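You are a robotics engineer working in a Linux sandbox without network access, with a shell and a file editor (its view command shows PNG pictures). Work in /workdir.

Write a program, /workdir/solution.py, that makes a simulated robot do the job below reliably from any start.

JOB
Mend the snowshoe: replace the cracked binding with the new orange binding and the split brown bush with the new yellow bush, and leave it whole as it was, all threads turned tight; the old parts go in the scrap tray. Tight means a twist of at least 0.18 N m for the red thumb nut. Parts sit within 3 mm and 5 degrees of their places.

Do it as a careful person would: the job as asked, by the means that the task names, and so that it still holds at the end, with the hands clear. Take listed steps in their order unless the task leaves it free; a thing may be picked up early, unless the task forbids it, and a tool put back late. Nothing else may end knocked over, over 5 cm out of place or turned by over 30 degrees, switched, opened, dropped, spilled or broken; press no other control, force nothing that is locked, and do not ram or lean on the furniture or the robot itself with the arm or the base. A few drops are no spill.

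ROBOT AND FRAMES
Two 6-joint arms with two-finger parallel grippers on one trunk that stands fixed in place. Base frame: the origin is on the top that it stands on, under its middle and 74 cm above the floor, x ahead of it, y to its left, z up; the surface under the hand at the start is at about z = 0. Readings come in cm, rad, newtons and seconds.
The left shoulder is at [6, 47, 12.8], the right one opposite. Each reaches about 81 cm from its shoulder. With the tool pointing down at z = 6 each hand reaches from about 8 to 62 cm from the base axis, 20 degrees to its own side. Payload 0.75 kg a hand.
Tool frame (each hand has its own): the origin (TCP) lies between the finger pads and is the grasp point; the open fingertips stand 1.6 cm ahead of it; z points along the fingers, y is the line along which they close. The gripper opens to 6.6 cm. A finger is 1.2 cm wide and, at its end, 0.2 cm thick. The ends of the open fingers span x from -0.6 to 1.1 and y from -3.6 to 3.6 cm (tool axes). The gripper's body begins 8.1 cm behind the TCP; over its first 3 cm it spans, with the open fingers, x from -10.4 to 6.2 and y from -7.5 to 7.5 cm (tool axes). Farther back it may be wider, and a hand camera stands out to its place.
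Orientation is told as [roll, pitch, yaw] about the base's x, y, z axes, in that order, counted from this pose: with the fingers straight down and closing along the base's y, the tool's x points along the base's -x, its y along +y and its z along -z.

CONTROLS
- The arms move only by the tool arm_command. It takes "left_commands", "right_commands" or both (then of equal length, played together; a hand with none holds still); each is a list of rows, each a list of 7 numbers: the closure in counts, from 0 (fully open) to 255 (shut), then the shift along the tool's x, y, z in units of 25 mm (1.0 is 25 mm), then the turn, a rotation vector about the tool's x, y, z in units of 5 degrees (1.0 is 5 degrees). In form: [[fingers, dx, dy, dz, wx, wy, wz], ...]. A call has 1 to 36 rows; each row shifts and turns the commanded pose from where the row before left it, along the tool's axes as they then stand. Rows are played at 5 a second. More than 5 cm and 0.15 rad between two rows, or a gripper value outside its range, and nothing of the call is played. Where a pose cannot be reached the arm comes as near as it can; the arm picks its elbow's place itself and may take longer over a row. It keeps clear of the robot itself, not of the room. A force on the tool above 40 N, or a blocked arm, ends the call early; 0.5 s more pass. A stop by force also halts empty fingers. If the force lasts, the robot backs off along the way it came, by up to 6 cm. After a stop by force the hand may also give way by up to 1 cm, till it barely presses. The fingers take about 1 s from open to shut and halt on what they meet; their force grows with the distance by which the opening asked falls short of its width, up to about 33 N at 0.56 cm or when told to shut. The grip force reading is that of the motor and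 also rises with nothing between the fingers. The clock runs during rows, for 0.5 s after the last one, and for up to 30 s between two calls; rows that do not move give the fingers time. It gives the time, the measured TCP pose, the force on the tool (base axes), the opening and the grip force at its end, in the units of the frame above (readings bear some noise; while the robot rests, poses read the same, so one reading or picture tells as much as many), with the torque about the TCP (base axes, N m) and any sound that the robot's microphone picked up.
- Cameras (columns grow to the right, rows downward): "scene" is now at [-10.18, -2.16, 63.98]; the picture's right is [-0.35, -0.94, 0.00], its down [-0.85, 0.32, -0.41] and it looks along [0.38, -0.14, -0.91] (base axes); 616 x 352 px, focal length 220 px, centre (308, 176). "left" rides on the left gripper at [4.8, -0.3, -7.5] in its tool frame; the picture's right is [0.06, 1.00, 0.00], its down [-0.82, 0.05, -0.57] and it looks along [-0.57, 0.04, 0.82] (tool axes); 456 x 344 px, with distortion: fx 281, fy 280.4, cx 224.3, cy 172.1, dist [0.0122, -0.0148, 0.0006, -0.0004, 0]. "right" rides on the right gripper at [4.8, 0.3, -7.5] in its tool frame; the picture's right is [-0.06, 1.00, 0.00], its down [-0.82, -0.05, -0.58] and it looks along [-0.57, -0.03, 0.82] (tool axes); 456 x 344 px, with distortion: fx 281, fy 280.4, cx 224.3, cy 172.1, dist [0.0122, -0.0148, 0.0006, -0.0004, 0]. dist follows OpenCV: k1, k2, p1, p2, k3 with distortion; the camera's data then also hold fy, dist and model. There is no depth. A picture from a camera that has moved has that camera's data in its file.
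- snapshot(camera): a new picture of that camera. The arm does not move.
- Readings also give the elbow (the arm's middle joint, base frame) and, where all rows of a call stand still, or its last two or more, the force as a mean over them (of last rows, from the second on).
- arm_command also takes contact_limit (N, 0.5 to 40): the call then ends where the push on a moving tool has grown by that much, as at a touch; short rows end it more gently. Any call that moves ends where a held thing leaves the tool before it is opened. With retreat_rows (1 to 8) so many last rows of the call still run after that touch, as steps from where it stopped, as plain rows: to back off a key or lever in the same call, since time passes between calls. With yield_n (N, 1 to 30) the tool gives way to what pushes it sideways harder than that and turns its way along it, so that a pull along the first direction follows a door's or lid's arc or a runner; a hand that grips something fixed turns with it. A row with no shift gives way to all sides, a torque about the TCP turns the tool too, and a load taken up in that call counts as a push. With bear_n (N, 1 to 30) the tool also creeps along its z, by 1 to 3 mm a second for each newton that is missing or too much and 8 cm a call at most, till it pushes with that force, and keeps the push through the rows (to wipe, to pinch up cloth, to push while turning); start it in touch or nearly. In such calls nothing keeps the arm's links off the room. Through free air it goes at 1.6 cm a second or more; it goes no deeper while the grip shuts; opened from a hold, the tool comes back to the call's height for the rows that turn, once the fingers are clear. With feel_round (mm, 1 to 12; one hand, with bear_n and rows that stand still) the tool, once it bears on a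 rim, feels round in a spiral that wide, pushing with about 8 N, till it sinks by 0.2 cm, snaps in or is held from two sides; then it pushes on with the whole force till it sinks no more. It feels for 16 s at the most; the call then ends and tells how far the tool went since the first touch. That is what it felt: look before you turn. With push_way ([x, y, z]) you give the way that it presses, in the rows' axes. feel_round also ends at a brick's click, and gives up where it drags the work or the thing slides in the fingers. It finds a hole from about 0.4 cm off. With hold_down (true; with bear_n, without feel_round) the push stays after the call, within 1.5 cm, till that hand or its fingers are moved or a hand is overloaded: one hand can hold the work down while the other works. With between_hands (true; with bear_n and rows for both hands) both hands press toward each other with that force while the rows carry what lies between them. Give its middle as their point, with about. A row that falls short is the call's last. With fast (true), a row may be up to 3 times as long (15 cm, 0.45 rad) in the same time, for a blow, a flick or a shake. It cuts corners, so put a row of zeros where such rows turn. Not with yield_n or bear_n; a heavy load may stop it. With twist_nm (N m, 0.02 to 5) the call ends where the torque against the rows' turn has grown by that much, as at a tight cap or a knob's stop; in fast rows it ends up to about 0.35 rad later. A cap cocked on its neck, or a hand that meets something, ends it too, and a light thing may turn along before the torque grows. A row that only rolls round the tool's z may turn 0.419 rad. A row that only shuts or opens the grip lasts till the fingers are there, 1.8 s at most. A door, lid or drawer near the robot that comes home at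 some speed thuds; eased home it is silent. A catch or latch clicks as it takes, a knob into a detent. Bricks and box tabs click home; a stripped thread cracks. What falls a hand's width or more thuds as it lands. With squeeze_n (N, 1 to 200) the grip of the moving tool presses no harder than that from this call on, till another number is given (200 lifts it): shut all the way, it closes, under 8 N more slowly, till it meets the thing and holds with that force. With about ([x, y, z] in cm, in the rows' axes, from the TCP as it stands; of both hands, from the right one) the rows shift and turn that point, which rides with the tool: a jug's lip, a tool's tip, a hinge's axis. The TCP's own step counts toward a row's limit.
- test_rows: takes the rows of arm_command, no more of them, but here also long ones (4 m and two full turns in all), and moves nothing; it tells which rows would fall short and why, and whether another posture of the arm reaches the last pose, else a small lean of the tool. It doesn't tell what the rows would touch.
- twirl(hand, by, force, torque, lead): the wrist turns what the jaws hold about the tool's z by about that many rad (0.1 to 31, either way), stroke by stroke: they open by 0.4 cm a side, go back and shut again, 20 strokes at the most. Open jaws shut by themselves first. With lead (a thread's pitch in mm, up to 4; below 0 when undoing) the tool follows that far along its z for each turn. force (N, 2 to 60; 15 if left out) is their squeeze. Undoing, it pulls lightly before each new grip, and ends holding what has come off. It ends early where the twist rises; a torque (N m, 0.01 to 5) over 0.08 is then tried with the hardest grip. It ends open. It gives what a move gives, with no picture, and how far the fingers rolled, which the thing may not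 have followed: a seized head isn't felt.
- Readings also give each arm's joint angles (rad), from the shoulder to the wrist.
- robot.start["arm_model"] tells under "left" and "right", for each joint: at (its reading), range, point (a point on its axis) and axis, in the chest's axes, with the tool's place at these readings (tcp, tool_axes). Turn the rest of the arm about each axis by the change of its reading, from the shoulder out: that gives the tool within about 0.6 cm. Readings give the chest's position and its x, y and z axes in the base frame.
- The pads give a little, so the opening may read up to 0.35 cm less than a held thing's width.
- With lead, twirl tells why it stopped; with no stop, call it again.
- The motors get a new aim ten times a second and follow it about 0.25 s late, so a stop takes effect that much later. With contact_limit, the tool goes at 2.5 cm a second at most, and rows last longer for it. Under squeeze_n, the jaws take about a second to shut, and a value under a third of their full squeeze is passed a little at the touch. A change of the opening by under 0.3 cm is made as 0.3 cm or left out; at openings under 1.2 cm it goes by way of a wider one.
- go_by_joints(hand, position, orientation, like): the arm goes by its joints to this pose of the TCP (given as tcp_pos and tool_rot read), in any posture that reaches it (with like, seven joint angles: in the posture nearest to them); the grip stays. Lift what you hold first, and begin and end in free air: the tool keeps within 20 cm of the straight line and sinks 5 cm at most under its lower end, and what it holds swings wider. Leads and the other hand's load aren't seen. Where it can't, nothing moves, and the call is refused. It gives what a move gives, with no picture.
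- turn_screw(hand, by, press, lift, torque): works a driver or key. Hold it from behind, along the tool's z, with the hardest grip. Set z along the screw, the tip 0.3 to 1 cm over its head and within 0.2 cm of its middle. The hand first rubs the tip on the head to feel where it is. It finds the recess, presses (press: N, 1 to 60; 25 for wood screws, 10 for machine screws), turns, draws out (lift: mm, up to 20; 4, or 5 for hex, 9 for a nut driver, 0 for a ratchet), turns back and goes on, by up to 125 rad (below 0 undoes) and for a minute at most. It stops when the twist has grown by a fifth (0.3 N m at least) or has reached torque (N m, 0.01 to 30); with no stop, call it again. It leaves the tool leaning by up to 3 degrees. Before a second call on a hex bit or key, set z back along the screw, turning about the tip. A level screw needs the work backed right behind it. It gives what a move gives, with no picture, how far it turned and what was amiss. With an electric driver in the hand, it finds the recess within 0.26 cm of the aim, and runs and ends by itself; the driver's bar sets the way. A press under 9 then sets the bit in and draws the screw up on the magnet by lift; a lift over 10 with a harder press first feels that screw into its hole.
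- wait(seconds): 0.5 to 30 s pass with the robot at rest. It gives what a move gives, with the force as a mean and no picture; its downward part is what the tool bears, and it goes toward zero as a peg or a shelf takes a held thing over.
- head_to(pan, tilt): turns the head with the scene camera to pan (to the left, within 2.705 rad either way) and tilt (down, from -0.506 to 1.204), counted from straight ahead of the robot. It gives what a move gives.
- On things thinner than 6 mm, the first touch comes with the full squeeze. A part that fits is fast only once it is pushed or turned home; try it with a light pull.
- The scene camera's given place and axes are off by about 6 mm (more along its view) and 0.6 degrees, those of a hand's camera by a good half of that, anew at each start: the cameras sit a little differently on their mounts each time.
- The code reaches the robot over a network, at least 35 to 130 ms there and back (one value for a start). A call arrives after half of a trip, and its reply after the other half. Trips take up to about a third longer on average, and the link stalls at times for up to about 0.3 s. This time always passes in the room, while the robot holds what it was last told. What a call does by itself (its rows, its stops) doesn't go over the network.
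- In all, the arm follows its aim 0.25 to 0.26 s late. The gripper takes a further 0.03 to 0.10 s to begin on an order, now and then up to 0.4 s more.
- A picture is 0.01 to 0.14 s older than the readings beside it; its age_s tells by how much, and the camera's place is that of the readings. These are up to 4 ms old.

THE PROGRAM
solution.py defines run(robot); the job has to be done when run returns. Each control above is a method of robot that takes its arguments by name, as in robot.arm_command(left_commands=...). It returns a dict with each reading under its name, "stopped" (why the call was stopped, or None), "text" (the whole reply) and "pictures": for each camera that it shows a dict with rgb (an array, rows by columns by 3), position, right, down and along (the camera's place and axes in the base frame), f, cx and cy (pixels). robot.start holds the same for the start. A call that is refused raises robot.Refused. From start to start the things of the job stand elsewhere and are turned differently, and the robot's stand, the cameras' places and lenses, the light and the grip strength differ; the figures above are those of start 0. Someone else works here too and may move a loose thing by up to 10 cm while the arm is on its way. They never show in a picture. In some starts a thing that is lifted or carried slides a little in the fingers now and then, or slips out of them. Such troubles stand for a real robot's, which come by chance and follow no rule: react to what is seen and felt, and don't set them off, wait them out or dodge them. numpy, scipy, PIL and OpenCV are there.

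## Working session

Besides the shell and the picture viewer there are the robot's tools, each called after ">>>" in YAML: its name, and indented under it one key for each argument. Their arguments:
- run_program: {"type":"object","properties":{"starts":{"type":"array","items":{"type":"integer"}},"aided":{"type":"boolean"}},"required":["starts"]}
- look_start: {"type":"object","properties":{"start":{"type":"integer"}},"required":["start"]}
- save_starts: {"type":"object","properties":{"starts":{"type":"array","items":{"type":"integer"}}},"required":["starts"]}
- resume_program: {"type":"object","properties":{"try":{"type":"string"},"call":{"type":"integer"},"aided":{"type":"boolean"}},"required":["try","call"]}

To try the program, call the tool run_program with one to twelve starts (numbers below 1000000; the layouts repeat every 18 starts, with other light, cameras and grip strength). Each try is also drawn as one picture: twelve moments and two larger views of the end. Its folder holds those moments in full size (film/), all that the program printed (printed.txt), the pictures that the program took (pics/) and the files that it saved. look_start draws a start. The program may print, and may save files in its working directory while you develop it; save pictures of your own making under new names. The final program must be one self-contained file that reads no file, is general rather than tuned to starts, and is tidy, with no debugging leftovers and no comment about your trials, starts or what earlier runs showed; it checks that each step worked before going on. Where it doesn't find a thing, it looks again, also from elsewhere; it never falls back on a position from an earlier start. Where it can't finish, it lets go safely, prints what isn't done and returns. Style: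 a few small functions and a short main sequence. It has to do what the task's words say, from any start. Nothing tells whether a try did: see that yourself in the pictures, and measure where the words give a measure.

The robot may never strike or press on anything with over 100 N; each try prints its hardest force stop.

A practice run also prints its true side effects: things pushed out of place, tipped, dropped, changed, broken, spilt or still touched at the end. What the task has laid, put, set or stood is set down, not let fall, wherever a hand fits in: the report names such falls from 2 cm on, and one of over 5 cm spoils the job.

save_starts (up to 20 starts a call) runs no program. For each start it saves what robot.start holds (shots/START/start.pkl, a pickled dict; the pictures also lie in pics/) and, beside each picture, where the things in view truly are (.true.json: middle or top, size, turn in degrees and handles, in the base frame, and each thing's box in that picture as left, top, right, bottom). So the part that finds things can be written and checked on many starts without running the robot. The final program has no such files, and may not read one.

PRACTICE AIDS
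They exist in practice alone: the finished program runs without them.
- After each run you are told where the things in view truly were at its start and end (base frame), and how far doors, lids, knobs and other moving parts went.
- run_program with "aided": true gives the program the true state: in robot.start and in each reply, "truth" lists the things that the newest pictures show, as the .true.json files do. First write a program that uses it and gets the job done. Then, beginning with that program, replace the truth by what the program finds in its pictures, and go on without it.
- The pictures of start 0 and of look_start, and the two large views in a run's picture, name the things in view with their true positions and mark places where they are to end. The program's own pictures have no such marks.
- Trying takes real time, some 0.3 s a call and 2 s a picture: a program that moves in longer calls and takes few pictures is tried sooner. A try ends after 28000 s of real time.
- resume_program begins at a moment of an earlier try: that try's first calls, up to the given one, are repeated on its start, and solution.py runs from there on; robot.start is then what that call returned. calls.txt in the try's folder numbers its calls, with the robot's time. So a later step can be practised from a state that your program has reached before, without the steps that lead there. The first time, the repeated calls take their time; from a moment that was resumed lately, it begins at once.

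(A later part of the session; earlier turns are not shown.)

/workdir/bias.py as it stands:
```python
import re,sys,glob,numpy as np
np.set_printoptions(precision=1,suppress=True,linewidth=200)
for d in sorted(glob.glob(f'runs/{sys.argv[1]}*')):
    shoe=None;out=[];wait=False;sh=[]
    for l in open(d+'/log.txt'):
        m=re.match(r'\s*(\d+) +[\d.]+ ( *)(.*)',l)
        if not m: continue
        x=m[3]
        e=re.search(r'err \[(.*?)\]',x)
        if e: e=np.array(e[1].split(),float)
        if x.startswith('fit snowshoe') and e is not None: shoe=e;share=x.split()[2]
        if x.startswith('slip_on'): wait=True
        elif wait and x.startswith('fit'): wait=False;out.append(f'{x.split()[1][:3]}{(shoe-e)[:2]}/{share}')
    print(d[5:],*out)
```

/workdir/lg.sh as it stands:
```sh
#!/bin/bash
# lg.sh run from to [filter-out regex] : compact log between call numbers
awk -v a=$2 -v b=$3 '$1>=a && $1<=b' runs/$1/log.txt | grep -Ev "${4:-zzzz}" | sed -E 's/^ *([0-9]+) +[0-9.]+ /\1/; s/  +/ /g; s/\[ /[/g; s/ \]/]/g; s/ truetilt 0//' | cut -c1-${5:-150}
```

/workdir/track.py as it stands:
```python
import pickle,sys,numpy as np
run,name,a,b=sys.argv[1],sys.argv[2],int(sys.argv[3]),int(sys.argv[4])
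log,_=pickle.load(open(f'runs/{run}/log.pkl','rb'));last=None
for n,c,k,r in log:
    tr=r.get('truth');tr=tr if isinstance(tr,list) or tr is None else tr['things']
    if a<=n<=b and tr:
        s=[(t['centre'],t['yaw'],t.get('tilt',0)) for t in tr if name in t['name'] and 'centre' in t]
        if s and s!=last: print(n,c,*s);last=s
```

>>> run_program:
  starts: [11,12,13,14,15,16,8,7,19,28]
  aided: true

```text
start 11: the program ran to its end; ended at 1051 s after 583 calls; force stops 0; side effects: none; picture: runs/023_start11/film.png
truly, at the start (base frame, cm): orange binding middle [52.1, -43.8, 2.7], turned 5.0 degrees; new yellow bush middle [21.3, -20.2, 0.6], turned 171.0 degrees; red thumb nut middle [42.8, -14.5, 4.4], turned -90.0 degrees; red thumb nut middle [31.2, -14.5, 4.4], turned -90.0 degrees; cracked binding middle [37.0, -11.0, 4.7], turned -90.0 degrees; split brown bush middle [31.2, -14.5, 3.1], turned -90.0 degrees; scrap tray top [37.4, 26.4, 0.4], turned -87.0 degrees; blue snowshoe middle [37.0, -9.9, 2.5], turned -90.0 degrees; scrap tray middle [37.4, 26.4, 1.8], turned -87.0 degrees; snowshoe leaflet middle [66.3, -4.7, 13.3], turned -87.0 degrees
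truly, at the end (base frame, cm): orange binding middle [37.3, -11.3, 4.7], turned -89.0 degrees; red thumb nut middle [43.2, -14.8, 4.4], turned -3.0 degrees; red thumb nut middle [31.6, -14.9, 4.4], turned 8.0 degrees; cracked binding middle [37.4, 26.5, 3.1], turned -177.0 degrees; split brown bush middle [43.2, 20.8, 1.0], turned -171.0 degrees; scrap tray top [37.4, 26.4, 0.4], turned -87.0 degrees; scrap tray middle [37.4, 26.4, 1.8], turned -87.0 degrees; blue snowshoe middle [37.4, -10.2, 2.5], turned -90.0 degrees
done 579 1043.8 0@0 1@39 2@196 3@262 4@303 5@337 6@393 7@573

start 12: the program ran to its end; ended at 1140 s after 635 calls; force stops 0; side effects: none; picture: runs/023_start12/film.png
truly, at the start (base frame, cm): orange binding middle [57.1, -48.0, 2.7], turned 61.0 degrees; yellow bush middle [42.8, -14.5, 3.1], turned -90.0 degrees; new yellow bush middle [23.6, -12.6, 0.6], turned 52.0 degrees; red thumb nut middle [42.8, -14.5, 4.4], turned -90.0 degrees; red thumb nut middle [31.2, -14.5, 4.4], turned -90.0 degrees; cracked binding middle [37.0, -11.0, 4.7], turned -90.0 degrees; split brown bush middle [31.2, -14.5, 3.1], turned -90.0 degrees; scrap tray top [34.5, 27.8, 0.4], turned -87.0 degrees; blue snowshoe middle [37.0, -9.9, 2.5], turned -90.0 degrees; scrap tray middle [34.5, 27.8, 1.8], turned -87.0 degrees; snowshoe leaflet middle [68.0, 1.9, 13.3], turned -91.0 degrees
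truly, at the end (base frame, cm): orange binding middle [38.6, -11.6, 4.7], turned -88.0 degrees; red thumb nut middle [44.5, -14.8, 4.4], turned -22.0 degrees; red thumb nut middle [32.9, -15.4, 4.4], turned -4.0 degrees; cracked binding middle [34.5, 27.9, 3.1], turned -177.0 degrees; split brown bush middle [40.4, 22.3, 1.0], turned -177.0 degrees; scrap tray top [34.5, 27.8, 0.4], turned -87.0 degrees; scrap tray middle [34.5, 27.8, 1.8], turned -87.0 degrees; blue snowshoe middle [38.5, -10.5, 2.5], turned -87.0 degrees
Trying again: the nut slipped from the fingers.
done 631 1132.5 0@0 1@39 2@202 3@265 4@306 5@346 6@404 7@625

start 13: the program ran to its end; ended at 1044 s after 583 calls; force stops 0; side effects: none; picture: runs/023_start13/film.png
truly, at the start (base frame, cm): orange binding middle [54.0, -44.9, 2.7], turned 4.0 degrees; yellow bush middle [42.8, -14.5, 3.1], turned -90.0 degrees; new yellow bush middle [18.3, -35.0, 0.6], turned 121.0 degrees; red thumb nut middle [42.8, -14.5, 4.4], turned -90.0 degrees; red thumb nut middle [31.2, -14.5, 4.4], turned -90.0 degrees; cracked binding middle [37.0, -11.0, 4.7], turned -90.0 degrees; split brown bush middle [31.2, -14.5, 3.1], turned -90.0 degrees; scrap tray top [42.2, 29.0, 0.4], turned -71.0 degrees; blue snowshoe middle [37.0, -9.9, 2.5], turned -90.0 degrees; scrap tray middle [42.2, 29.0, 1.8], turned -71.0 degrees; snowshoe leaflet middle [68.7, -10.3, 13.3], turned -88.0 degrees
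truly, at the end (base frame, cm): orange binding middle [37.1, -11.8, 4.7], turned -90.0 degrees; red thumb nut middle [43.0, -15.3, 4.4], turned 1.0 degrees; red thumb nut middle [31.4, -15.2, 4.4], turned 17.0 degrees; cracked binding middle [42.5, 29.0, 3.1], turned -161.0 degrees; split brown bush middle [49.4, 25.0, 1.0], turned -161.0 degrees; scrap tray top [42.3, 28.9, 0.4], turned -71.0 degrees; scrap tray middle [42.3, 28.9, 1.8], turned -71.0 degrees; blue snowshoe middle [37.2, -10.6, 2.5], turned -90.0 degrees
done 579 1036.9 0@0 1@39 2@197 3@261 4@301 5@336 6@392 7@573

start 14: the program ran to its end; ended at 1209 s after 666 calls; force stops 0; side effects: none; picture: runs/023_start14/film.png
truly, at the start (base frame, cm): orange binding middle [25.6, -32.2, 2.7], turned -5.0 degrees; new yellow bush middle [19.4, -2.8, 0.6], turned 76.0 degrees; red thumb nut middle [42.8, 0.5, 4.4], turned -90.0 degrees; red thumb nut middle [31.2, 0.5, 4.4], turned -90.0 degrees; cracked binding middle [37.0, 4.0, 4.7], turned -90.0 degrees; split brown bush middle [31.2, 0.5, 3.1], turned -90.0 degrees; scrap tray top [39.3, 44.1, 0.4], turned -102.0 degrees; blue snowshoe middle [37.0, 5.1, 2.5], turned -90.0 degrees; snowshoe leaflet middle [62.4, 6.0, 13.3], turned -92.0 degrees; scrap tray middle [39.3, 44.1, 1.8], turned -102.0 degrees
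truly, at the end (base frame, cm): orange binding middle [37.0, 3.1, 4.7], turned -91.0 degrees; yellow bush middle [42.7, -0.5, 3.1], turned -77.0 degrees; new yellow bush middle [31.1, -0.1, 3.1], turned 70.0 degrees; red thumb nut middle [42.7, -0.6, 4.4], turned -9.0 degrees; red thumb nut middle [31.1, -0.2, 4.4], turned 9.0 degrees; cracked binding middle [39.4, 44.1, 3.1], turned 167.0 degrees; split brown bush middle [43.5, 37.1, 1.0], turned 168.0 degrees; scrap tray top [39.2, 44.1, 0.4], turned -102.0 degrees; scrap tray middle [39.2, 44.1, 1.8], turned -102.0 degrees
done 662 1203.8 0@0 1@39 2@212 3@275 4@318 5@385 6@443 7@636

start 15: the program ran to its end; ended at 1095 s after 616 calls; force stops 0; side effects: none; picture: runs/023_start15/film.png
truly, at the start (base frame, cm): orange binding middle [35.1, -42.3, 2.7], turned 159.0 degrees; yellow bush middle [42.8, -9.5, 3.1], turned -90.0 degrees; new yellow bush middle [14.5, -18.9, 0.6], turned -56.0 degrees; red thumb nut middle [42.8, -9.5, 4.4], turned -90.0 degrees; red thumb nut middle [31.2, -9.5, 4.4], turned -90.0 degrees; cracked binding middle [37.0, -6.0, 4.7], turned -90.0 degrees; split brown bush middle [31.2, -9.5, 3.1], turned -90.0 degrees; scrap tray top [31.6, 29.8, 0.4], turned -90.0 degrees; blue snowshoe middle [37.0, -4.9, 2.5], turned -90.0 degrees; snowshoe leaflet middle [60.9, -10.6, 13.3], turned -90.0 degrees; scrap tray middle [31.6, 29.8, 1.8], turned -90.0 degrees
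truly, at the end (base frame, cm): orange binding middle [37.1, -6.9, 4.7], turned -91.0 degrees; red thumb nut middle [42.8, -10.4, 4.4], turned 7.0 degrees; red thumb nut middle [31.2, -10.2, 4.4], turned 15.0 degrees; cracked binding middle [31.5, 29.8, 3.1], turned -179.0 degrees; split brown bush middle [37.0, 23.8, 1.0], turned -179.0 degrees; scrap tray top [31.6, 29.8, 0.4], turned -90.0 degrees; scrap tray middle [31.6, 29.8, 1.8], turned -90.0 degrees
done 612 1087.4 0@0 1@47 2@203 3@266 4@308 5@342 6@400 7@606

start 16: the program ran to its end; ended at 1107 s after 601 calls; force stops 0; side effects: none; picture: runs/023_start16/film.png
truly, at the start (base frame, cm): orange binding middle [34.2, -46.2, 2.7], turned 66.0 degrees; yellow bush middle [42.8, -14.5, 3.1], turned -90.0 degrees; new yellow bush middle [19.2, -35.4, 0.6], turned 154.0 degrees; red thumb nut middle [42.8, -14.5, 4.4], turned -90.0 degrees; red thumb nut middle [31.2, -14.5, 4.4], turned -90.0 degrees; cracked binding middle [37.0, -11.0, 4.7], turned -90.0 degrees; scrap tray top [24.5, 26.0, 0.4], turned -89.0 degrees; scrap tray middle [24.5, 26.0, 1.8], turned -89.0 degrees; blue snowshoe middle [37.0, -9.9, 2.5], turned -90.0 degrees
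truly, at the end (base frame, cm): orange binding middle [37.5, -11.5, 4.7], turned -89.0 degrees; red thumb nut middle [43.4, -15.0, 4.4], turned -7.0 degrees; red thumb nut middle [31.8, -15.1, 4.4], turned 7.0 degrees; cracked binding middle [24.7, 26.0, 3.1], turned -179.0 degrees; split brown bush middle [30.2, 20.1, 1.0], turned 170.0 degrees; scrap tray top [24.5, 26.0, 0.4], turned -89.0 degrees; scrap tray middle [24.5, 26.0, 1.8], turned -89.0 degrees; blue snowshoe middle [37.5, -10.4, 2.5], turned -90.0 degrees
Trying again: the cracked binding slipped out.
done 597 1098.9 0@0 1@41 2@196 3@261 4@316 5@351 6@409 7@591

start 8: the program ran to its end; ended at 1048 s after 571 calls; force stops 0; side effects: none; picture: runs/023_start8/film.png
truly, at the start (base frame, cm): orange binding middle [28.2, -47.7, 2.7], turned -71.0 degrees; yellow bush middle [37.8, -14.5, 3.1], turned -90.0 degrees; new yellow bush middle [13.8, -14.8, 0.6], turned 54.0 degrees; red thumb nut middle [37.8, -14.5, 4.4], turned -90.0 degrees; red thumb nut middle [26.2, -14.5, 4.4], turned -90.0 degrees; cracked binding middle [32.0, -11.0, 4.7], turned -90.0 degrees; scrap tray top [31.8, 30.1, 0.4], turned -97.0 degrees; scrap tray middle [31.8, 30.1, 1.8], turned -97.0 degrees; blue snowshoe middle [32.0, -9.9, 2.5], turned -90.0 degrees; snowshoe leaflet middle [62.0, -6.9, 13.3], turned -86.0 degrees
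truly, at the end (base frame, cm): orange binding middle [32.2, -11.6, 4.7], turned -91.0 degrees; red thumb nut middle [37.9, -15.1, 4.4], turned -1.0 degrees; red thumb nut middle [26.3, -15.1, 4.4], turned 17.0 degrees; cracked binding middle [31.9, 30.1, 3.1], turned 173.0 degrees; split brown bush middle [36.4, 23.3, 1.0], turned 167.0 degrees; scrap tray top [31.8, 30.1, 0.4], turned -97.0 degrees; scrap tray middle [31.8, 30.1, 1.8], turned -97.0 degrees; blue snowshoe middle [32.1, -10.5, 2.5], turned -90.0 degrees
done 567 1040.9 0@0 1@39 2@186 3@249 4@290 5@323 6@380 7@561

start 7: the program ran to its end; ended at 1119 s after 635 calls; force stops 0; side effects: none; picture: runs/023_start7/film.png
truly, at the start (base frame, cm): orange binding middle [40.0, -33.0, 2.7], turned 41.0 degrees; yellow bush middle [42.8, 0.5, 3.1], turned -90.0 degrees; new yellow bush middle [14.4, -13.7, 0.6], turned -123.0 degrees; red thumb nut middle [42.8, 0.5, 4.4], turned -90.0 degrees; red thumb nut middle [31.2, 0.5, 4.4], turned -90.0 degrees; cracked binding middle [37.0, 4.0, 4.7], turned -90.0 degrees; split brown bush middle [31.2, 0.5, 3.1], turned -90.0 degrees; scrap tray top [33.2, 39.0, 0.4], turned -89.0 degrees; blue snowshoe middle [37.0, 5.1, 2.5], turned -90.0 degrees; scrap tray middle [33.2, 39.0, 1.8], turned -89.0 degrees; snowshoe leaflet middle [66.9, 2.9, 13.3], turned -94.0 degrees
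truly, at the end (base frame, cm): orange binding middle [36.8, 3.3, 4.7], turned -91.0 degrees; yellow bush middle [42.6, -0.3, 3.1], turned -77.0 degrees; new yellow bush middle [31.0, -0.2, 3.1], turned -117.0 degrees; red thumb nut middle [42.6, -0.3, 4.4], turned 9.0 degrees; red thumb nut middle [31.0, -0.2, 4.4], turned 8.0 degrees; cracked binding middle [33.3, 39.2, 3.1], turned -179.0 degrees; split brown bush middle [38.6, 33.0, 1.0], turned -179.0 degrees; scrap tray top [33.1, 39.0, 0.4], turned -90.0 degrees; scrap tray middle [33.1, 39.0, 1.8], turned -90.0 degrees
done 631 1113.6 0@0 1@39 2@212 3@276 4@316 5@357 6@414 7@606

start 19: the program ran to its end; ended at 1109 s after 589 calls; force stops 0; side effects: none; picture: runs/023_start19/film.png
truly, at the start (base frame, cm): orange binding middle [35.9, -58.0, 2.7], turned 6.0 degrees; yellow bush middle [37.8, -19.5, 3.1], turned -90.0 degrees; new yellow bush middle [46.2, -18.0, 0.6], turned -11.0 degrees; red thumb nut middle [37.8, -19.5, 4.4], turned -90.0 degrees; red thumb nut middle [26.2, -19.5, 4.4], turned -90.0 degrees; cracked binding middle [32.0, -16.0, 4.7], turned -90.0 degrees; split brown bush middle [26.2, -19.5, 3.1], turned -90.0 degrees; scrap tray top [33.6, 22.8, 0.4], turned -100.0 degrees; scrap tray middle [33.6, 22.8, 1.8], turned -100.0 degrees; blue snowshoe middle [32.0, -14.9, 2.5], turned -90.0 degrees; snowshoe leaflet middle [61.0, -19.0, 13.3], turned -94.0 degrees
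truly, at the end (base frame, cm): orange binding middle [33.8, -16.7, 4.7], turned -87.0 degrees; new yellow bush middle [28.2, -20.5, 3.1], turned 170.0 degrees; red thumb nut middle [39.7, -19.8, 4.4], turned 7.0 degrees; red thumb nut middle [28.2, -20.5, 4.4], turned 19.0 degrees; cracked binding middle [33.7, 23.0, 3.1], turned 170.0 degrees; split brown bush middle [38.1, 16.0, 1.0], turned 170.0 degrees; scrap tray top [33.6, 22.8, 0.4], turned -100.0 degrees; scrap tray middle [33.6, 22.8, 1.8], turned -100.0 degrees; blue snowshoe middle [33.7, -15.5, 2.5], turned -87.0 degrees; snowshoe leaflet middle [61.0, -19.0, 13.3], turned -94.0 degrees
done 585 1101.8 0@0 1@39 2@183 3@250 4@292 5@325 6@381 7@579

start 28: the program ran to its end; ended at 1149 s after 629 calls; force stops 0; side effects: none; picture: runs/023_start28/film.png
truly, at the start (base frame, cm): orange binding middle [23.2, -31.9, 2.7], turned -169.0 degrees; yellow bush middle [42.8, 0.5, 3.1], turned -90.0 degrees; new yellow bush middle [16.4, -11.8, 0.6], turned -88.0 degrees; red thumb nut middle [42.8, 0.5, 4.4], turned -90.0 degrees; red thumb nut middle [31.2, 0.5, 4.4], turned -90.0 degrees; cracked binding middle [37.0, 4.0, 4.7], turned -90.0 degrees; split brown bush middle [31.2, 0.5, 3.1], turned -90.0 degrees; scrap tray top [35.6, 43.1, 0.4], turned -94.0 degrees; blue snowshoe middle [37.0, 5.1, 2.5], turned -90.0 degrees; scrap tray middle [35.6, 43.1, 1.8], turned -94.0 degrees; snowshoe leaflet middle [65.7, 0.4, 13.3], turned -100.0 degrees
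truly, at the end (base frame, cm): orange binding middle [37.9, 3.2, 4.7], turned -89.0 degrees; yellow bush middle [43.7, -0.1, 3.1], turned -71.0 degrees; new yellow bush middle [32.1, -0.3, 3.1], turned -141.0 degrees; red thumb nut middle [43.6, -0.1, 4.4], turned 2.0 degrees; red thumb nut middle [32.0, -0.3, 4.4], turned 2.0 degrees; cracked binding middle [36.1, 43.1, 3.1], turned 176.0 degrees; split brown bush middle [41.1, 37.0, 1.0], turned 176.0 degrees; scrap tray top [35.6, 43.1, 0.4], turned -94.0 degrees; scrap tray middle [35.6, 43.1, 1.8], turned -94.0 degrees
done 625 1143.9 0@0 1@39 2@212 3@275 4@318 5@352 6@410 7@600
```

```bash
cd /workdir
python3 summ.py 023 | cut -c1-200; python3 events.py 023 | grep -v "moved blue.*l\[" | cut -c1-200; python3 bias.py 023
```

```text
023_start11 cal 0.29 13 | ins orangex1 newx1 soundx1 nutx1 nutx1
   twist at 0.36 +0.16 0.13/22 0.52/47 0.68/54
   twist at 0.32 +0.14 0.31/61 0.47/67 0.51/67
023_start12 cal 0.37 13 | ins orangex3 newx1 soundx1 nutx1 nutx1
   twist at 0.32 +0.34 0.07/52 0.08/51 0.12/53 0.28/67 0.57/79 0.54/79
   twist at 0.26 +0.74 0.44/54 0.41/48 0.21/36 0.27/43 0.00/27 0.19/33 0.18/41 0.29/45 0.38/49 0.31/48 0.00/0
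   twist at -2.92 +0.50 0.31/42 0.39/47 0.23/41 0.24/35 0.27/40 0.27/35 0.49/57 0.54/53
   ! 599 stopped in row 3 (right hand): the held thing left the tool; the commanded pose is now 
   ! 600 Missed('the nut slipped from the fingers')
023_start13 cal 0.24 13 | ins orangex1 newx1 soundx1 nutx1 nutx1
   twist at 0.17 +0.30 0.31/37 0.27/36 0.37/46 0.38/48 0.50/54
   twist at 0.09 +0.24 0.30/39 0.32/37 0.43/43 0.47/43
023_start14 cal 0.20 13 | ins orangex9 newx1 soundx1 nutx1 nutx1
   twist at 0.1 +0.37 0.23/44 0.28/38 0.30/48 0.37/49 0.43/49 0.43/49
   twist at 0.44 +0.15 0.34/53 0.39/59 0.43/58
023_start15 cal 0.28 13 | ins orangex1 newx1 soundx1 nutx1 nutx1
   twist at 0.64 +0.51 0.00/25 0.24/31 0.21/37 0.26/35 0.28/35 0.32/40 0.52/49 0.45/50
   twist at 0.48 +0.65 0.13/32 0.15/26 0.21/34 0.23/37 0.33/37 0.28/38 0.36/45 0.39/52 0.38/51 0.46/53
023_start16 cal 0.27 13 | ins orangex1 newx1 soundx1 nutx1 nutx1
   twist at 0.27 +0.16 0.38/51 0.43/52 0.43/51
   twist at 0.22 +0.29 0.29/46 0.31/46 0.37/47 0.42/53 0.49/53
   ! 272 stopped in row 8 (right hand): the held thing left the tool; the commanded pose is now 
   ! 272 Missed('the cracked binding slipped out')
023_start19 cal 0.33 13 | ins orangex1 newx1 soundx1 nutx3 nutx1
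   twist at 0.78 +0.23 0.29/47 0.33/39 0.39/46 0.43/49
   twist at 0.35 +0.65 0.25/29 0.27/39 0.30/41 0.02/19 0.10/28 0.22/32 0.34/40 0.32/44 0.34/42 0.48/53
023_start28 cal 0.20 13 | ins orangex1 newx1 soundx1 nutx1 nutx1
   twist at 0.5 +0.16 0.36/41 0.42/47 0.46/48
   twist at 0.75 +0.52 0.09/21 0.16/34 0.22/33 0.24/32 0.30/38 0.35/36 0.39/41 0.44/45
023_start7 cal 0.26 13 | ins orangex3 newx1 soundx1 nutx1 nutx1
   twist at -0.0 +0.50 0.19/25 0.29/40 0.28/41 0.33/42 0.32/43 0.39/45 0.40/49 0.54/55
   twist at 0.43 +0.64 0.15/38 0.09/34 0.11/41 0.19/48 0.23/45 0.28/46 0.31/49 0.37/58 0.39/55 0.46/54
023_start8 cal 0.31 13 | ins orangex1 newx1 soundx1 nutx1 nutx1
   twist at 0.31 +0.16 0.44/53 0.51/52 0.51/59
   twist at 0.1 +0.30 0.31/32 0.32/39 0.27/42 0.41/41 0.48/49
023_start8 364 679.8 slide yellow bush [-1.   0.8 -1.1] [-1.4  1.  -1. ] 0 0
023_start8 392 721.4 slide red thumb nut [-1.3  0.6 -0.7] [-1.7  0.8 -0.6] 0 0
023_start11 ora[-1.1  1.3]/0.26 new[ 0.1 -0.4]/0.23 sou[-0.2 -0.8]/0.24 nut[-0.4 -0.6]/0.25 nut[0.5 0.5]/0.25
023_start12 ora[-0.9  0.2]/0.23 new[-0.4 -0.8]/0.22 sou[-0.5 -1.2]/0.23 nut[ 0.4 -0.1]/0.23 nut[-0.4 -1.2]/0.22
023_start13 ora[-0.8  0.5]/0.29 new[-0.6 -1.2]/0.28 sou[ 0.1 -0.1]/0.30 nut[-0.2 -1. ]/0.27 nut[ 0.5 -0.8]/0.28
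023_start14 ora[-0.3  1.2]/0.27 new[-0.2 -1. ]/0.28 sou[-0.5  0. ]/0.28 nut[ 0.  -1.4]/0.26 nut[-0.1  1.2]/0.29
023_start15 ora[-0.2  0.3]/0.29 new[0.2 0. ]/0.31 sou[0.8 0.8]/0.32 nut[ 0.3 -0.8]/0.29 nut[1.3 0.5]/0.29
023_start16 ora[-0.3 -0.2]/0.26 new[ 0.3 -1.2]/0.28 sou[ 0.3 -1.9]/0.26 nut[ 0.3 -0.6]/0.27 nut[-0.2 -1. ]/0.26
023_start19 ora[-0.7 -0.7]/0.26 new[ 0.2 -1.8]/0.25 sou[-0.7 -1. ]/0.26 nut[-0.7 -0.9]/0.25 nut[ 1.1 -1.7]/0.26
023_start28 ora[-0.4  0.1]/0.25 new[-0.9 -1.2]/0.28 sou[-0.6 -1.2]/0.25 nut[ 0.  -0.9]/0.27 nut[ 0.1 -1.4]/0.25
023_start7 ora[ 0.3 -0.9]/0.31 new[-0.3 -0.2]/0.31 sou[-0.5  0.3]/0.29 nut[-0.9 -0.9]/0.31 nut[-0.1  0.5]/0.29
023_start8 ora[-0.6  1. ]/0.31 new[ 1.  -0.1]/0.28 sou[0.1 1.1]/0.28 nut[ 0.4 -0.2]/0.30 nut[0.6 1.2]/0.26
```

```bash
cd /workdir && ./lg.sh 023_start16 262 290 | cut -c1-150; python3 track.py 023_start16 cracked 262 285; echo; ./lg.sh 023_start12 580 624 | cut -c1-140; python3 track.py 023_start12 nut 585 604 | cut -c1-120
```

```text
262 mv r [29.56 -15.06 12.9] tilt[0.4 -0.3] q5=0.93 e=[5 0 -8 1 -4 4] Fz=-3.1 Tz=0.03 gap=4.49 miss [4.4 -1.5 -1.]
264 fit snowshoe 0.26 [37.12 -14.69 0.] [0. 0. 1.4] err [-4.6 -0.9 0.]
265 mv r [37.03 -9.42 10.99] tilt[-0.2 -0.4] q5=0.87 e=[-4 2 -10 3 1 -7] Fz=-3.4 Tz=-0.04 gap=6.6 miss [-2.7 0.6 -0.1]
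267 mv r [37.3 -9.4 9.42] tilt[0.2 0.2] q5=0.86 e=[-2 2 5 -3 -1 4] Fz=6.5 Tz=0.04 gap=4.49 miss [0. 0.9 -0.8]
268 fit cracked binding 0.18 [37.12 -14.67 1.89] [0. 0. 1.4] err [-4.4 -0.7 -1.1]
269 mv r [37.32 -9.47 7.82] tilt[-0.2 0.] q5=0.86 e=[-1 1 6 -6 -4 3] Fz=5.9 Tz=0.06 gap=4.49 miss [0.3 -0.1 -0.8]
271 shut r [37.24 -9.44 7.81] tilt[-0.4 0.2] q5=0.86 e=[0 -18 -4 -4 0 0] Fz=-0.3 Tz=-0.02 gap=1.7
271 set_down right [16. -2. 0. 0. 0. 0.02]
272 !! stopped in row 8 (right hand): the held thing left the tool; the commanded pose is now the measured one
272 mv r [37.3 -9.45 11.71] tilt[-0.4 0.] q5=0.86 e=[0 0 0 0 0 0] Fz=1.6 Tz=-0.01 gap=0.0 miss [0.6 -0.1 -17.9]
272 raised Missed('the cracked binding slipped out')
272 put_aside right
273 grasp right cracked binding
273 find right cracked binding
274 mv r [32.43 -17.29 15.39] tilt[0.7 0.7] q5=0.01 e=[-2 -26 4 -2 -1 -2] Fz=2.5 Tz=0.01 gap=4.52 miss [-0.3 0. 3.9]
276 search cracked binding r14 0.58 [38.06 -13.95 -3.08]
276 fit cracked binding 0.38 [37.51 -14.3 0.82] [0. 0. -178.4] err [-0.1 3. -11.8]
277 mv r [37.32 -19.42 11.36] tilt[0.5 0.5] q5=-2.44 e=[-3 6 -11 2 -2 -6] Fz=0.0 Tz=-0.04 gap=6.6 miss [-0.4 0.9 3.6]
279 mv r [37.28 -19.59 8.51] tilt[-0.1 0.1] q5=-2.45 e=[-1 4 5 -4 -6 1] Fz=6.2 Tz=-0.01 gap=4.49 miss [-0.8 -0.8 1.9]
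280 fit cracked binding 0.18 [36.9 -14.35 1.] [0. 0. -178.5] err [-6.2 2.5 -10.]
281 mv r [36.75 -19.51 7.12] tilt[0.1 -0.2] q5=-2.43 e=[1 2 7 -1 -6 2] Fz=7.0 Tz=0.0 gap=4.49 miss [0.1 0.4 1.2]
283 shut r [36.74 -19.52 7.13] tilt[0.1 -0.2] q5=-2.43 e=[0 -15 -3 0 0 0] Fz=0.1 Tz=0.04 gap=1.7
283 set_down right [16. -2. 0. 0. 0. 0.02]
284 mv r [36.66 -19.64 13.11] tilt[-0.3 -0.5] q5=-2.43 e=[2 -35 -13 -2 5 -3] Fz=-10.2 Tz=0.05 gap=1.7 miss [-0.7 -1.2 -3.9]
285 mv r [16.41 3.32 13.49] tilt[-0. 0.2] q5=1.35 e=[3 0 -6 3 3 5] Fz=-6.6 Tz=0.0 gap=1.7 miss [2.4 1.5 -0.1]
286 mv r [16.37 3.18 7.43] tilt[-0.1 0.2] q5=1.35 e=[3 3 7 3 -5 3] Fz=6.2 Tz=0.02 gap=1.7 miss [2. 0. 1.]
287 mv r [16.11 3.15 5.7] tilt[-0.1 0.1] q5=1.35 e=[1 3 4 3 -3 -3] Fz=5.2 Tz=0.09 gap=1.7 miss [-0.6 -0.2 -0.3]
288 mv r [16.1 3.14 5.24] tilt[-0.1 0.1] q5=1.35 e=[-3 3 2 2 -1 -3] Fz=5.1 Tz=0.06 gap=1.7 miss [-0.7 -0.3 -0.9]
289 mv r [16.11 3.17 5.19] tilt[-0.1 0.3] q5=1.35 e=[-3 7 7 2 -8 -2] Fz=12.4 Tz=0.03 gap=1.7 miss [-0.6 -0. 2.6]
262 arm_command ([37.5, -11.1, 4.7], -89.0, 0)
272 arm_command ([37.4, -11.1, 4.7], -88.0, 0)
283 arm_command ([37.4, -11.2, 4.7], -88.0, 0)
284 arm_command ([37.3, -11.3, 10.7], -89.0, 1)
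285 arm_command ([16.8, -4.8, 11.0], 92.0, 0)

580 roll r [43.68 -14.64 5.35] tilt[0.1 0.2] q5=2.90 e=[1 4 3 3 1 4] Fz=6.2 Tz=0.07 gap=2.46
582 roll r [43.48 -14.75 4.95] tilt[-0.4 -0.2] q5=-2.89 e=[0 0 -3 2 1 -11] Fz=0.9 Tz=0.02 gap=3.67
583 fit nut 0.91 [43.66 -14.73 3.72] [0. 0. 1.9] err [3.6 -0.3 -0.3]
584 mv r [43.73 -14.73 5.29] tilt[0.1 -0.2] q5=-2.89 e=[-2 -41 -8 -1 3 -7] Fz=-8.4 Tz=-0.06 gap=3.67 miss [0.7 -0. -0.8]
585 shut r [43.74 -14.65 5.41] tilt[0.1 -0.] q5=-2.89 e=[-3 -40 -6 -3 2 -7] Fz=-1.1 Tz=-0.01 gap=2.42
586 mv r [43.74 -14.64 5.41] tilt[0.4 0.2] q5=-2.90 e=[-3 8 -1 -2 4 -4] Fz=13.3 Tz=0.14 gap=2.42 miss [-0. 0.2 1.]
587 !! stopped in row 18 (right hand): the torque grew by the amount asked; the commanded pose is now the measured one
587 roll r [43.6 -14.74 5.35] tilt[0.2 -0.1] q5=0.26 e=[0 0 0 0 0 0] Fz=0.0 Tz=-0.29 gap=2.3
588 mv l [37.53 7.29 2.66] tilt[1.2 -0.7] q5=-2.53 e=[0 10 13 1 -17 -5] Fz=9.9 Tz=-0.04 gap=4.52 miss [0.3 -0.4 5.9]
589 roll r [43.6 -14.76 5.35] tilt[0.2 -0.2] q5=0.27 e=[0 0 0 1 0 54] Fz=0.7 Tz=0.44 gap=2.3
590 roll r [43.58 -14.75 5.36] tilt[0.3 -0.5] q5=0.35 e=[-3 -1 3 7 -5 48] Fz=1.7 Tz=0.41 gap=2.34
591 roll r [43.5 -14.74 5.33] tilt[0.1 -0.3] q5=0.43 e=[-2 0 -1 2 -3 36] Fz=-0.8 Tz=0.21 gap=2.3
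592 roll r [43.46 -14.71 5.33] tilt[-0. -0.2] q5=0.49 e=[-2 0 -1 -1 -3 43] Fz=-0.4 Tz=0.27 gap=2.26
593 roll r [43.37 -14.62 5.33] tilt[-0.1 -0.2] q5=0.58 e=[-4 -1 1 -2 -6 27] Fz=0.4 Tz=0.0 gap=2.18
594 roll r [43.32 -14.57 5.36] tilt[-0.2 -0.2] q5=0.64 e=[-5 -1 2 -4 -7 33] Fz=0.6 Tz=0.19 gap=2.11
595 roll r [43.29 -14.52 5.36] tilt[-0.2 -0.2] q5=0.71 e=[-6 -1 2 -3 -7 41] Fz=-0.2 Tz=0.18 gap=2.07
596 roll r [43.23 -14.46 5.35] tilt[-0.3 -0.3] q5=0.77 e=[-8 -2 4 -3 -9 45] Fz=-0.7 Tz=0.29 gap=2.03
597 roll r [43.18 -14.41 5.33] tilt[-0.3 -0.1] q5=0.84 e=[-9 -1 1 -5 -7 49] Fz=-0.4 Tz=0.38 gap=1.99
598 roll r [43.13 -14.35 5.35] tilt[-0.4 -0.1] q5=0.91 e=[-10 -1 2 -7 -8 48] Fz=-0.8 Tz=0.31 gap=1.95
599 !! stopped in row 3 (right hand): the held thing left the tool; the commanded pose is now the measured one
599 roll r [43.12 -14.21 5.35] tilt[-0.2 0.2] q5=1.00 e=[0 0 0 0 0 0] Fz=1.2 Tz=0.0 gap=0.0
600 mv l [37.65 7.05 2.68] tilt[1.8 -1.7] q5=-2.53 e=[0 14 7 -1 -9 -1] Fz=13.2 Tz=-0.07 gap=4.56 miss [0.4 -0.3 6.]
600 raised Missed('the nut slipped from the fingers')
600 put_aside right
601 tighten nut
601 pin_shoe
601 sight_shoe right
602 mv r [43.28 -14.14 11.7] tilt[0.5 0.7] q5=1.00 e=[1 -36 -7 0 3 1] Fz=-8.8 Tz=-0.04 gap=4.56 miss [1.7 0.6 7.]
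603 mv r [30.23 -15.05 13.14] tilt[0.6 0.2] q5=0.82 e=[2 -30 5 0 -1 -3] Fz=-0.4 Tz=-0.07 gap=4.56 miss [1.3 -0.2 1.4]
605 fit snowshoe 0.24 [39.19 -15.13 0.] [0. 0. 3.8] err [3.5 -0.4 0.]
606 mv r [44.78 -14.84 11.15] tilt[-0.2 0.] q5=-2.97 e=[-2 5 -13 1 3 -2] Fz=-2.9 Tz=-0.07 gap=6.59 miss [-2. -0.9 1.5]
608 mv r [44.94 -14.79 6.23] tilt[-0.1 -0.1] q5=-2.97 e=[2 2 5 -2 -3 5] Fz=6.0 Tz=0.08 gap=4.49 miss [-0.3 -0.4 -1.2]
609 mv r [44.95 -14.8 5.34] tilt[0.1 -0.2] q5=-2.96 e=[1 3 5 1 -4 1] Fz=5.7 Tz=0.04 gap=4.49 miss [-0.2 -0.5 -0.1]
611 fit nut 0.93 [44.98 -14.76 3.63] [0. 0. 3.8] err [3.8 0.4 -0.2]
612 shut r [44.94 -14.78 5.21] tilt[0.2 -0.1] q5=-2.96 e=[1 3 1 1 2 2] Fz=6.6 Tz=0.03 gap=2.3
613 mv r [44.94 -14.77 5.2] tilt[0.2 -0.1] q5=-2.96 e=[0 3 7 1 -7 2] Fz=13.3 Tz=0.11 gap=2.3 miss [-0. 0.1 0.9]
614 !! stopped in row 2 (right hand): the torque grew by the amount asked; the commanded pose is now the measured one
614 roll r [44.95 -14.79 5.2] tilt[0.1 -0.1] q5=-2.92 e=[0 0 0 0 0 0] Fz=0.7 Tz=-0.31 gap=2.3
615 mv l [37.69 7.01 2.7] tilt[2.2 -2.2] q5=-2.53 e=[0 15 5 0 -7 -2] Fz=8.2 Tz=-0.04 gap=4.52 miss [0.5 -0.3 6.1]
616 roll r [44.94 -14.78 5.2] tilt[0.2 -0.2] q5=-2.89 e=[-1 0 0 2 -1 42] Fz=-1.6 Tz=0.31 gap=2.3
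617 roll r [44.94 -14.78 5.2] tilt[0.3 -0.3] q5=-2.83 e=[-2 -1 1 5 -2 47] Fz=-0.5 Tz=0.39 gap=2.3
618 roll r [44.94 -14.79 5.2] tilt[0.2 -0.2] q5=-2.75 e=[-1 0 0 3 0 41] Fz=-0.4 Tz=0.23 gap=2.3
619 roll r [44.94 -14.79 5.2] tilt[0.3 -0.3] q5=-2.68 e=[-2 0 -1 6 0 35] Fz=3.1 Tz=0.24 gap=2.3
620 roll r [44.94 -14.79 5.19] tilt[0.2 -0.3] q5=-2.61 e=[-1 -1 1 4 -2 40] Fz=2.1 Tz=0.27 gap=2.3
621 roll r [44.86 -14.81 5.22] tilt[0. -0.5] q5=-2.54 e=[-2 -1 2 4 -7 35] Fz=-2.1 Tz=0.27 gap=2.3
622 roll r [44.87 -14.81 5.22] tilt[0.1 -0.4] q5=-2.49 e=[-2 0 1 4 -5 57] Fz=-1.8 Tz=0.49 gap=2.3
623 roll r [44.9 -14.82 5.21] tilt[0.1 -0.4] q5=-2.42 e=[-2 0 0 5 -4 53] Fz=1.8 Tz=0.54 gap=2.34
585 arm_command ([43.3, -14.7, 4.5], -166.0, 0) ([31.7, -14.9, 4.4], -6.0, 0)
587 arm_command ([43.6, -14.6, 4.4], 4.0, 0) ([32.0, -14.9, 4.4], -5.0, 0)
590 arm_command ([43.7, -14.6, 4.4], 4.0, 0) ([32.1, -14.9, 4.4], -5.0, 0)
593 arm_command ([43.8, -14.6, 4.4], 4.0, 0) ([32.2, -14.9, 4.4], -5.0, 0)
595 arm_command ([43.8, -14.6, 4.4], 4.0, 0) ([32.3, -15.0, 4.4], -5.0, 0)
596 arm_command ([43.9, -14.6, 4.4], 4.0, 0) ([32.3, -15.0, 4.4], -5.0, 0)
597 arm_command ([43.9, -14.6, 4.4], 3.0, 0) ([32.3, -15.0, 4.4], -5.0, 0)
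599 arm_command ([44.6, -14.7, 4.4], 5.0, 0) ([33.1, -15.4, 4.4], -3.0, 0)
```

```bash
cd /workdir && ./lg.sh 023_start14 322 385 "pin|sight|search" | cut -c1-140 | head -90; python3 track.py 023_start14 "blue snow" 322 385 | cut -c1-100
```

```text
322 mv l [37.22 16.13 3.09] tilt[0.2 -0.4] q5=-2.34 e=[1 19 10 0 -18 -1] Fz=23.0 Tz=-0.07 gap=4.58 miss [0.5 -0.1 8.4]
323 mv r [29.25 -5.97 12.95] tilt[0.3 -0.3] q5=1.02 e=[4 2 -11 0 4 5] Fz=-5.1 Tz=0.07 gap=4.51 miss [3.5 -2.2 -0.5]
325 fit snowshoe 0.27 [36.91 -6.09 0.01] [0. 0. -0.8] err [-0.9 -1.9 0.1]
325 grasp right orange binding
325 find right orange binding
326 mv r [20.47 -36.37 14.89] tilt[-0.2 0.5] q5=-0.06 e=[1 -14 4 -1 6 1] Fz=2.4 Tz=-0.05 gap=6.6 miss [-0.3 0.3 -1.1]
327 fit orange binding 0.64 [28.76 -32.53 -0.01] [0. 0. 84.7] err [-3.3 -0.3 -0.1]
328 mv r [23.59 -31.81 10.98] tilt[0.1 0.] q5=-0.81 e=[2 2 -11 -2 -3 -2] Fz=-3.2 Tz=0.02 gap=6.6 miss [-0.2 -0.6 -0.2]
330 mv r [23.61 -31.69 7.65] tilt[-0. 0.3] q5=-0.82 e=[-2 3 6 1 -5 -1] Fz=7.2 Tz=0.06 gap=4.51 miss [0. 0.6 1.6]
331 fit orange binding 0.27 [28.79 -32.53 -0.11] [0. 0. 84.5] err [-3. -0.2 -1.1]
332 mv r [23.65 -31.66 5.96] tilt[0.4 -0.1] q5=-0.80 e=[-1 2 5 1 -3 -2] Fz=8.0 Tz=-0.03 gap=4.51 miss [0. 0.8 0.6]
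334 shut r [23.67 -31.69 5.95] tilt[0.4 -0.2] q5=-0.80 e=[0 -10 -1 2 -1 -1] Fz=-0.4 Tz=-0.03 gap=1.7
334 slip_on right
335 mv r [23.55 -31.77 13.37] tilt[-0.1 -0.5] q5=-0.81 e=[1 -20 -11 2 2 -1] Fz=-11.3 Tz=-0.04 gap=1.7 miss [-1.2 -0.8 -1.3]
336 mv r [37.33 -1.04 13.11] tilt[-0.4 -1.] q5=0.94 e=[2 2 -13 3 4 1] Fz=-10.6 Tz=0.04 gap=1.7 miss [0.1 -1.2 -3.9]
337 mv r [37.38 -0.88 11.66] tilt[-0.3 -0.7] q5=0.94 e=[2 -48 12 3 -7 -3] Fz=5.4 Tz=-0.01 gap=1.7 miss [0.5 0.3 -1.]
338 fit orange binding 0.22 [36.94 -6.21 5.68] [-0.4 0.1 -0.9] err [-0.6 -3.1 -1.2]
338 fit snowshoe 0.03 [36.94 -6.29 0.] [0. 0. -0.9] err [-0.6 -3.9 0.]
339 mv r [37.45 -0.76 11.] tilt[-0.1 -0.4] q5=0.94 e=[2 -47 11 3 -6 -2] Fz=4.4 Tz=-0.08 gap=1.7 miss [1.2 0.4 -0.1]
340 mv r [37.39 -0.72 10.93] tilt[-0.3 -0.] q5=0.94 e=[3 -46 7 1 -3 4] Fz=4.7 Tz=-0.02 gap=1.7 miss [0.6 0.8 -0.8]
341 mv r [37.41 -0.85 10.46] tilt[-0.1 -0.3] q5=0.94 e=[3 -43 9 -1 -7 -2] Fz=1.9 Tz=0.04 gap=1.7 miss [0.8 -0.5 2.]
343 fit orange binding 0.22 [37.02 -6.32 4.49] [-0.2 -0.5 -0.9] err [-0.8 -3.2 -1.1]
344 mv r [37.4 -0.78 11.46] tilt[-0.2 -0.7] q5=0.94 e=[2 2 -12 5 5 -4] Fz=-5.7 Tz=0.02 gap=1.7 miss [0.5 -0.1 -2.3]
345 fit orange binding 0.22 [36.95 -6.15 5.5] [0.1 -0.1 -0.8] err [-0.5 -3.5 -2.]
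345 fit snowshoe 0.04 [36.92 -6.27 0.] [0. 0. -1.] err [-0.8 -3.7 0.]
346 mv r [37.4 -0.7 10.97] tilt[-0.4 -0.8] q5=0.94 e=[2 0 11 2 -8 0] Fz=4.9 Tz=-0.05 gap=1.7 miss [0.4 0.1 0.2]
347 mv r [37.44 -0.73 10.49] tilt[-0.2 -0.7] q5=0.94 e=[3 -46 17 -1 -12 5] Fz=4.6 Tz=-0.01 gap=1.7 miss [0.8 -0.2 2.9]
349 fit orange binding 0.22 [37.08 -6.11 4.66] [-0.1 -0.5 -0.7] err [-0.2 -3.1 -1.4]
350 mv r [37.52 -0.85 11.71] tilt[-0.4 -0.8] q5=0.94 e=[-1 2 -8 3 1 -3] Fz=-8.4 Tz=-0.03 gap=1.7 miss [0.3 -1. 0.6]
351 fit orange binding 0.22 [37.03 -6.21 5.75] [-0.1 0.2 -0.8] err [-0.7 -3.1 -1.5] truetilt 1
351 fit snowshoe 0.04 [36.92 -6.21 0.] [0. 0. -0.9] err [-0.8 -3.1 0.]
352 mv r [37.56 -0.76 11.04] tilt[-0. -0.5] q5=0.94 e=[2 -43 4 -2 -2 4] Fz=5.1 Tz=0.04 gap=1.7 miss [0.5 -0.2 0.7]
353 mv r [37.48 -0.65 10.59] tilt[-0.2 -0.1] q5=0.94 e=[2 -38 8 -2 -3 4] Fz=5.6 Tz=0.01 gap=1.7 miss [-0.3 0.9 3.7]
355 fit orange binding 0.23 [37.03 -5.91 4.59] [0. -0.1 -0.9] err [-0.7 -2.1 -1.1]
356 mv r [37.34 -0.57 11.69] tilt[-0.3 -0.1] q5=0.94 e=[2 1 -7 2 2 -4] Fz=-9.3 Tz=0.05 gap=1.7 miss [-0.3 1.1 -0.2]
357 fit orange binding 0.21 [36.89 -5.89 5.7] [0.6 -0.1 -0.8] err [-1.1 -2.9 -2.]
357 fit snowshoe 0.03 [36.93 -6.19 0.] [0. 0. -0.8] err [-0.7 -2.9 0.]
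358 mv r [37.45 -0.63 10.85] tilt[-0.2 -0.8] q5=0.94 e=[1 4 2 -1 -1 0] Fz=5.2 Tz=0.03 gap=1.7 miss [0.4 -0.5 -0.9]
359 mv r [37.32 -0.59 10.57] tilt[-0.3 -0.3] q5=0.94 e=[1 -34 -3 -1 0 5] Fz=6.0 Tz=-0.05 gap=1.7 miss [-0.9 -0.1 3.7]
361 fit orange binding 0.23 [36.8 -5.91 4.83] [-0.2 0.2 -0.7] err [-1. -2.1 -0.7]
362 mv r [37.21 -0.69 12.34] tilt[0.2 0.6] q5=0.94 e=[-2 -39 -12 -2 5 0] Fz=5.9 Tz=-0.02 gap=1.7 miss [-0.3 0.4 7.]
363 fit orange binding 0.22 [36.82 -5.94 6.26] [1.1 -0.6 -0.9] err [-0.8 -2.4 -2.4] truetilt 1
363 fit snowshoe 0.03 [36.96 -6.25 0.] [0. 0. -0.8] err [-0.4 -3.5 0.]
364 mv r [37.5 -0.51 10.9] tilt[-0.1 -0.3] q5=0.94 e=[3 -1 -5 -2 -3 -2] Fz=6.5 Tz=-0.03 gap=1.7 miss [2.7 1.3 -0.7]
365 mv r [37.07 -0.81 10.75] tilt[-0.9 -1.] q5=0.95 e=[2 -45 3 1 2 1] Fz=-1.4 Tz=0.04 gap=1.7 miss [-1.6 -1.7 -2.2]
366 mv r [37.29 -0.54 11.38] tilt[-0.2 -0.1] q5=0.94 e=[2 -44 -5 -3 -6 -2] Fz=-3.3 Tz=0.0 gap=1.7 miss [0.6 1. 4.1]
367 mv r [37.22 -0.81 10.5] tilt[0.1 -0.4] q5=0.94 e=[2 -27 -18 3 9 3] Fz=-2.6 Tz=0.04 gap=1.7 miss [-0.1 -1.7 2.8]
369 fit orange binding 0.21 [36.7 -6.05 5.11] [0.4 -0.4 -0.5] err [0. -2.5 -1.9]
370 mv r [37.1 -0.89 11.27] tilt[-0.5 -0.8] q5=0.94 e=[-3 5 -19 2 9 2] Fz=-9.0 Tz=0.01 gap=1.7 miss [-1.5 -0.6 -3.8]
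371 fit orange binding 0.22 [36.62 -6.27 5.31] [-0.1 0.1 -0.7] err [-0.8 -3.7 -1.9] truetilt 1
371 fit snowshoe 0.04 [36.92 -6.52 -0.] [0. 0. -1.1] err [-0.8 -6.2 -0.]
372 mv r [37.42 -0.8 10.79] tilt[-0.4 -1.] q5=0.94 e=[-1 -1 -5 -2 -6 1] Fz=1.3 Tz=0.01 gap=1.7 miss [1.5 -0. -1.8]
373 mv r [37.19 -0.8 11.01] tilt[-0.6 -0.7] q5=0.94 e=[2 -44 6 2 -5 -3] Fz=2.6 Tz=-0.09 gap=1.7 miss [-0.8 0. 0.4]
374 mv r [37.27 -0.83 10.37] tilt[-0.3 -0.7] q5=0.94 e=[2 -41 5 -1 -4 4] Fz=4.4 Tz=0.06 gap=1.7 miss [0. -0.3 1.5]
376 fit orange binding 0.22 [36.86 -6.24 4.4] [-0.3 -0.2 -0.6] err [-0.4 -3.4 -1.] truetilt 1
377 mv r [37.32 -0.99 7.83] tilt[-0.4 -0.7] q5=0.94 e=[-1 5 6 4 -7 2] Fz=16.5 Tz=0.0 gap=1.7 miss [0.4 -0.7 1.3]
380 mv r [37.15 -1.22 10.66] tilt[-0.7 -1.] q5=0.94 e=[0 7 -23 -1 10 1] Fz=-7.0 Tz=0.02 gap=4.51 miss [-1.2 -1.8 -3.4]
381 mv r [37.31 -1.05 13.29] tilt[-0.4 -0.8] q5=0.94 e=[-1 1 -4 -1 0 2] Fz=-8.3 Tz=0.03 gap=4.51 miss [0.4 -0.1 2.6]
382 fit orange binding 0.34 [36.87 -6.42 1.8] [-0.1 -0.1 -0.7] err [-0.3 -4.2 -2.]
383 mv r [28.84 -6.14 13.26] tilt[0. 0.1] q5=1.03 e=[2 -34 4 2 -5 3] Fz=2.4 Tz=0.02 gap=4.51 miss [-0.7 -1.6 2.6]
385 fit snowshoe 0.29 [36.9 -6.11 0.02] [0. 0. -0.9] err [-1. -2.1 0.2]
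385 ===== 5 fit_bushes
385 mount new bush
322 arm_command ([37.0, -1.3, 2.5], -90.0, 0)
```

```bash
cd /workdir && cat > solution.py <<'E'
import numpy as np
def run(robot):
    for i in range(14):
        r=robot.arm_command(right_commands=[[255,0,0,-.28,0,0,0]])
        tr=r['truth'];tr=tr if isinstance(tr,list) else tr['things']
        print(r['time_s'],r['right_tcp_pos'],r['right_contact_force'][2],r['right_finger_gap'],r['right_finger_force'],r['stopped'],[(t['centre'],t.get('tilt')) for t in tr if 'cracked' in t['name'] or 'blue' in t['name']])
        if i in(3,6): robot.snapshot(camera='right')
E
```

```text
(no output)
```

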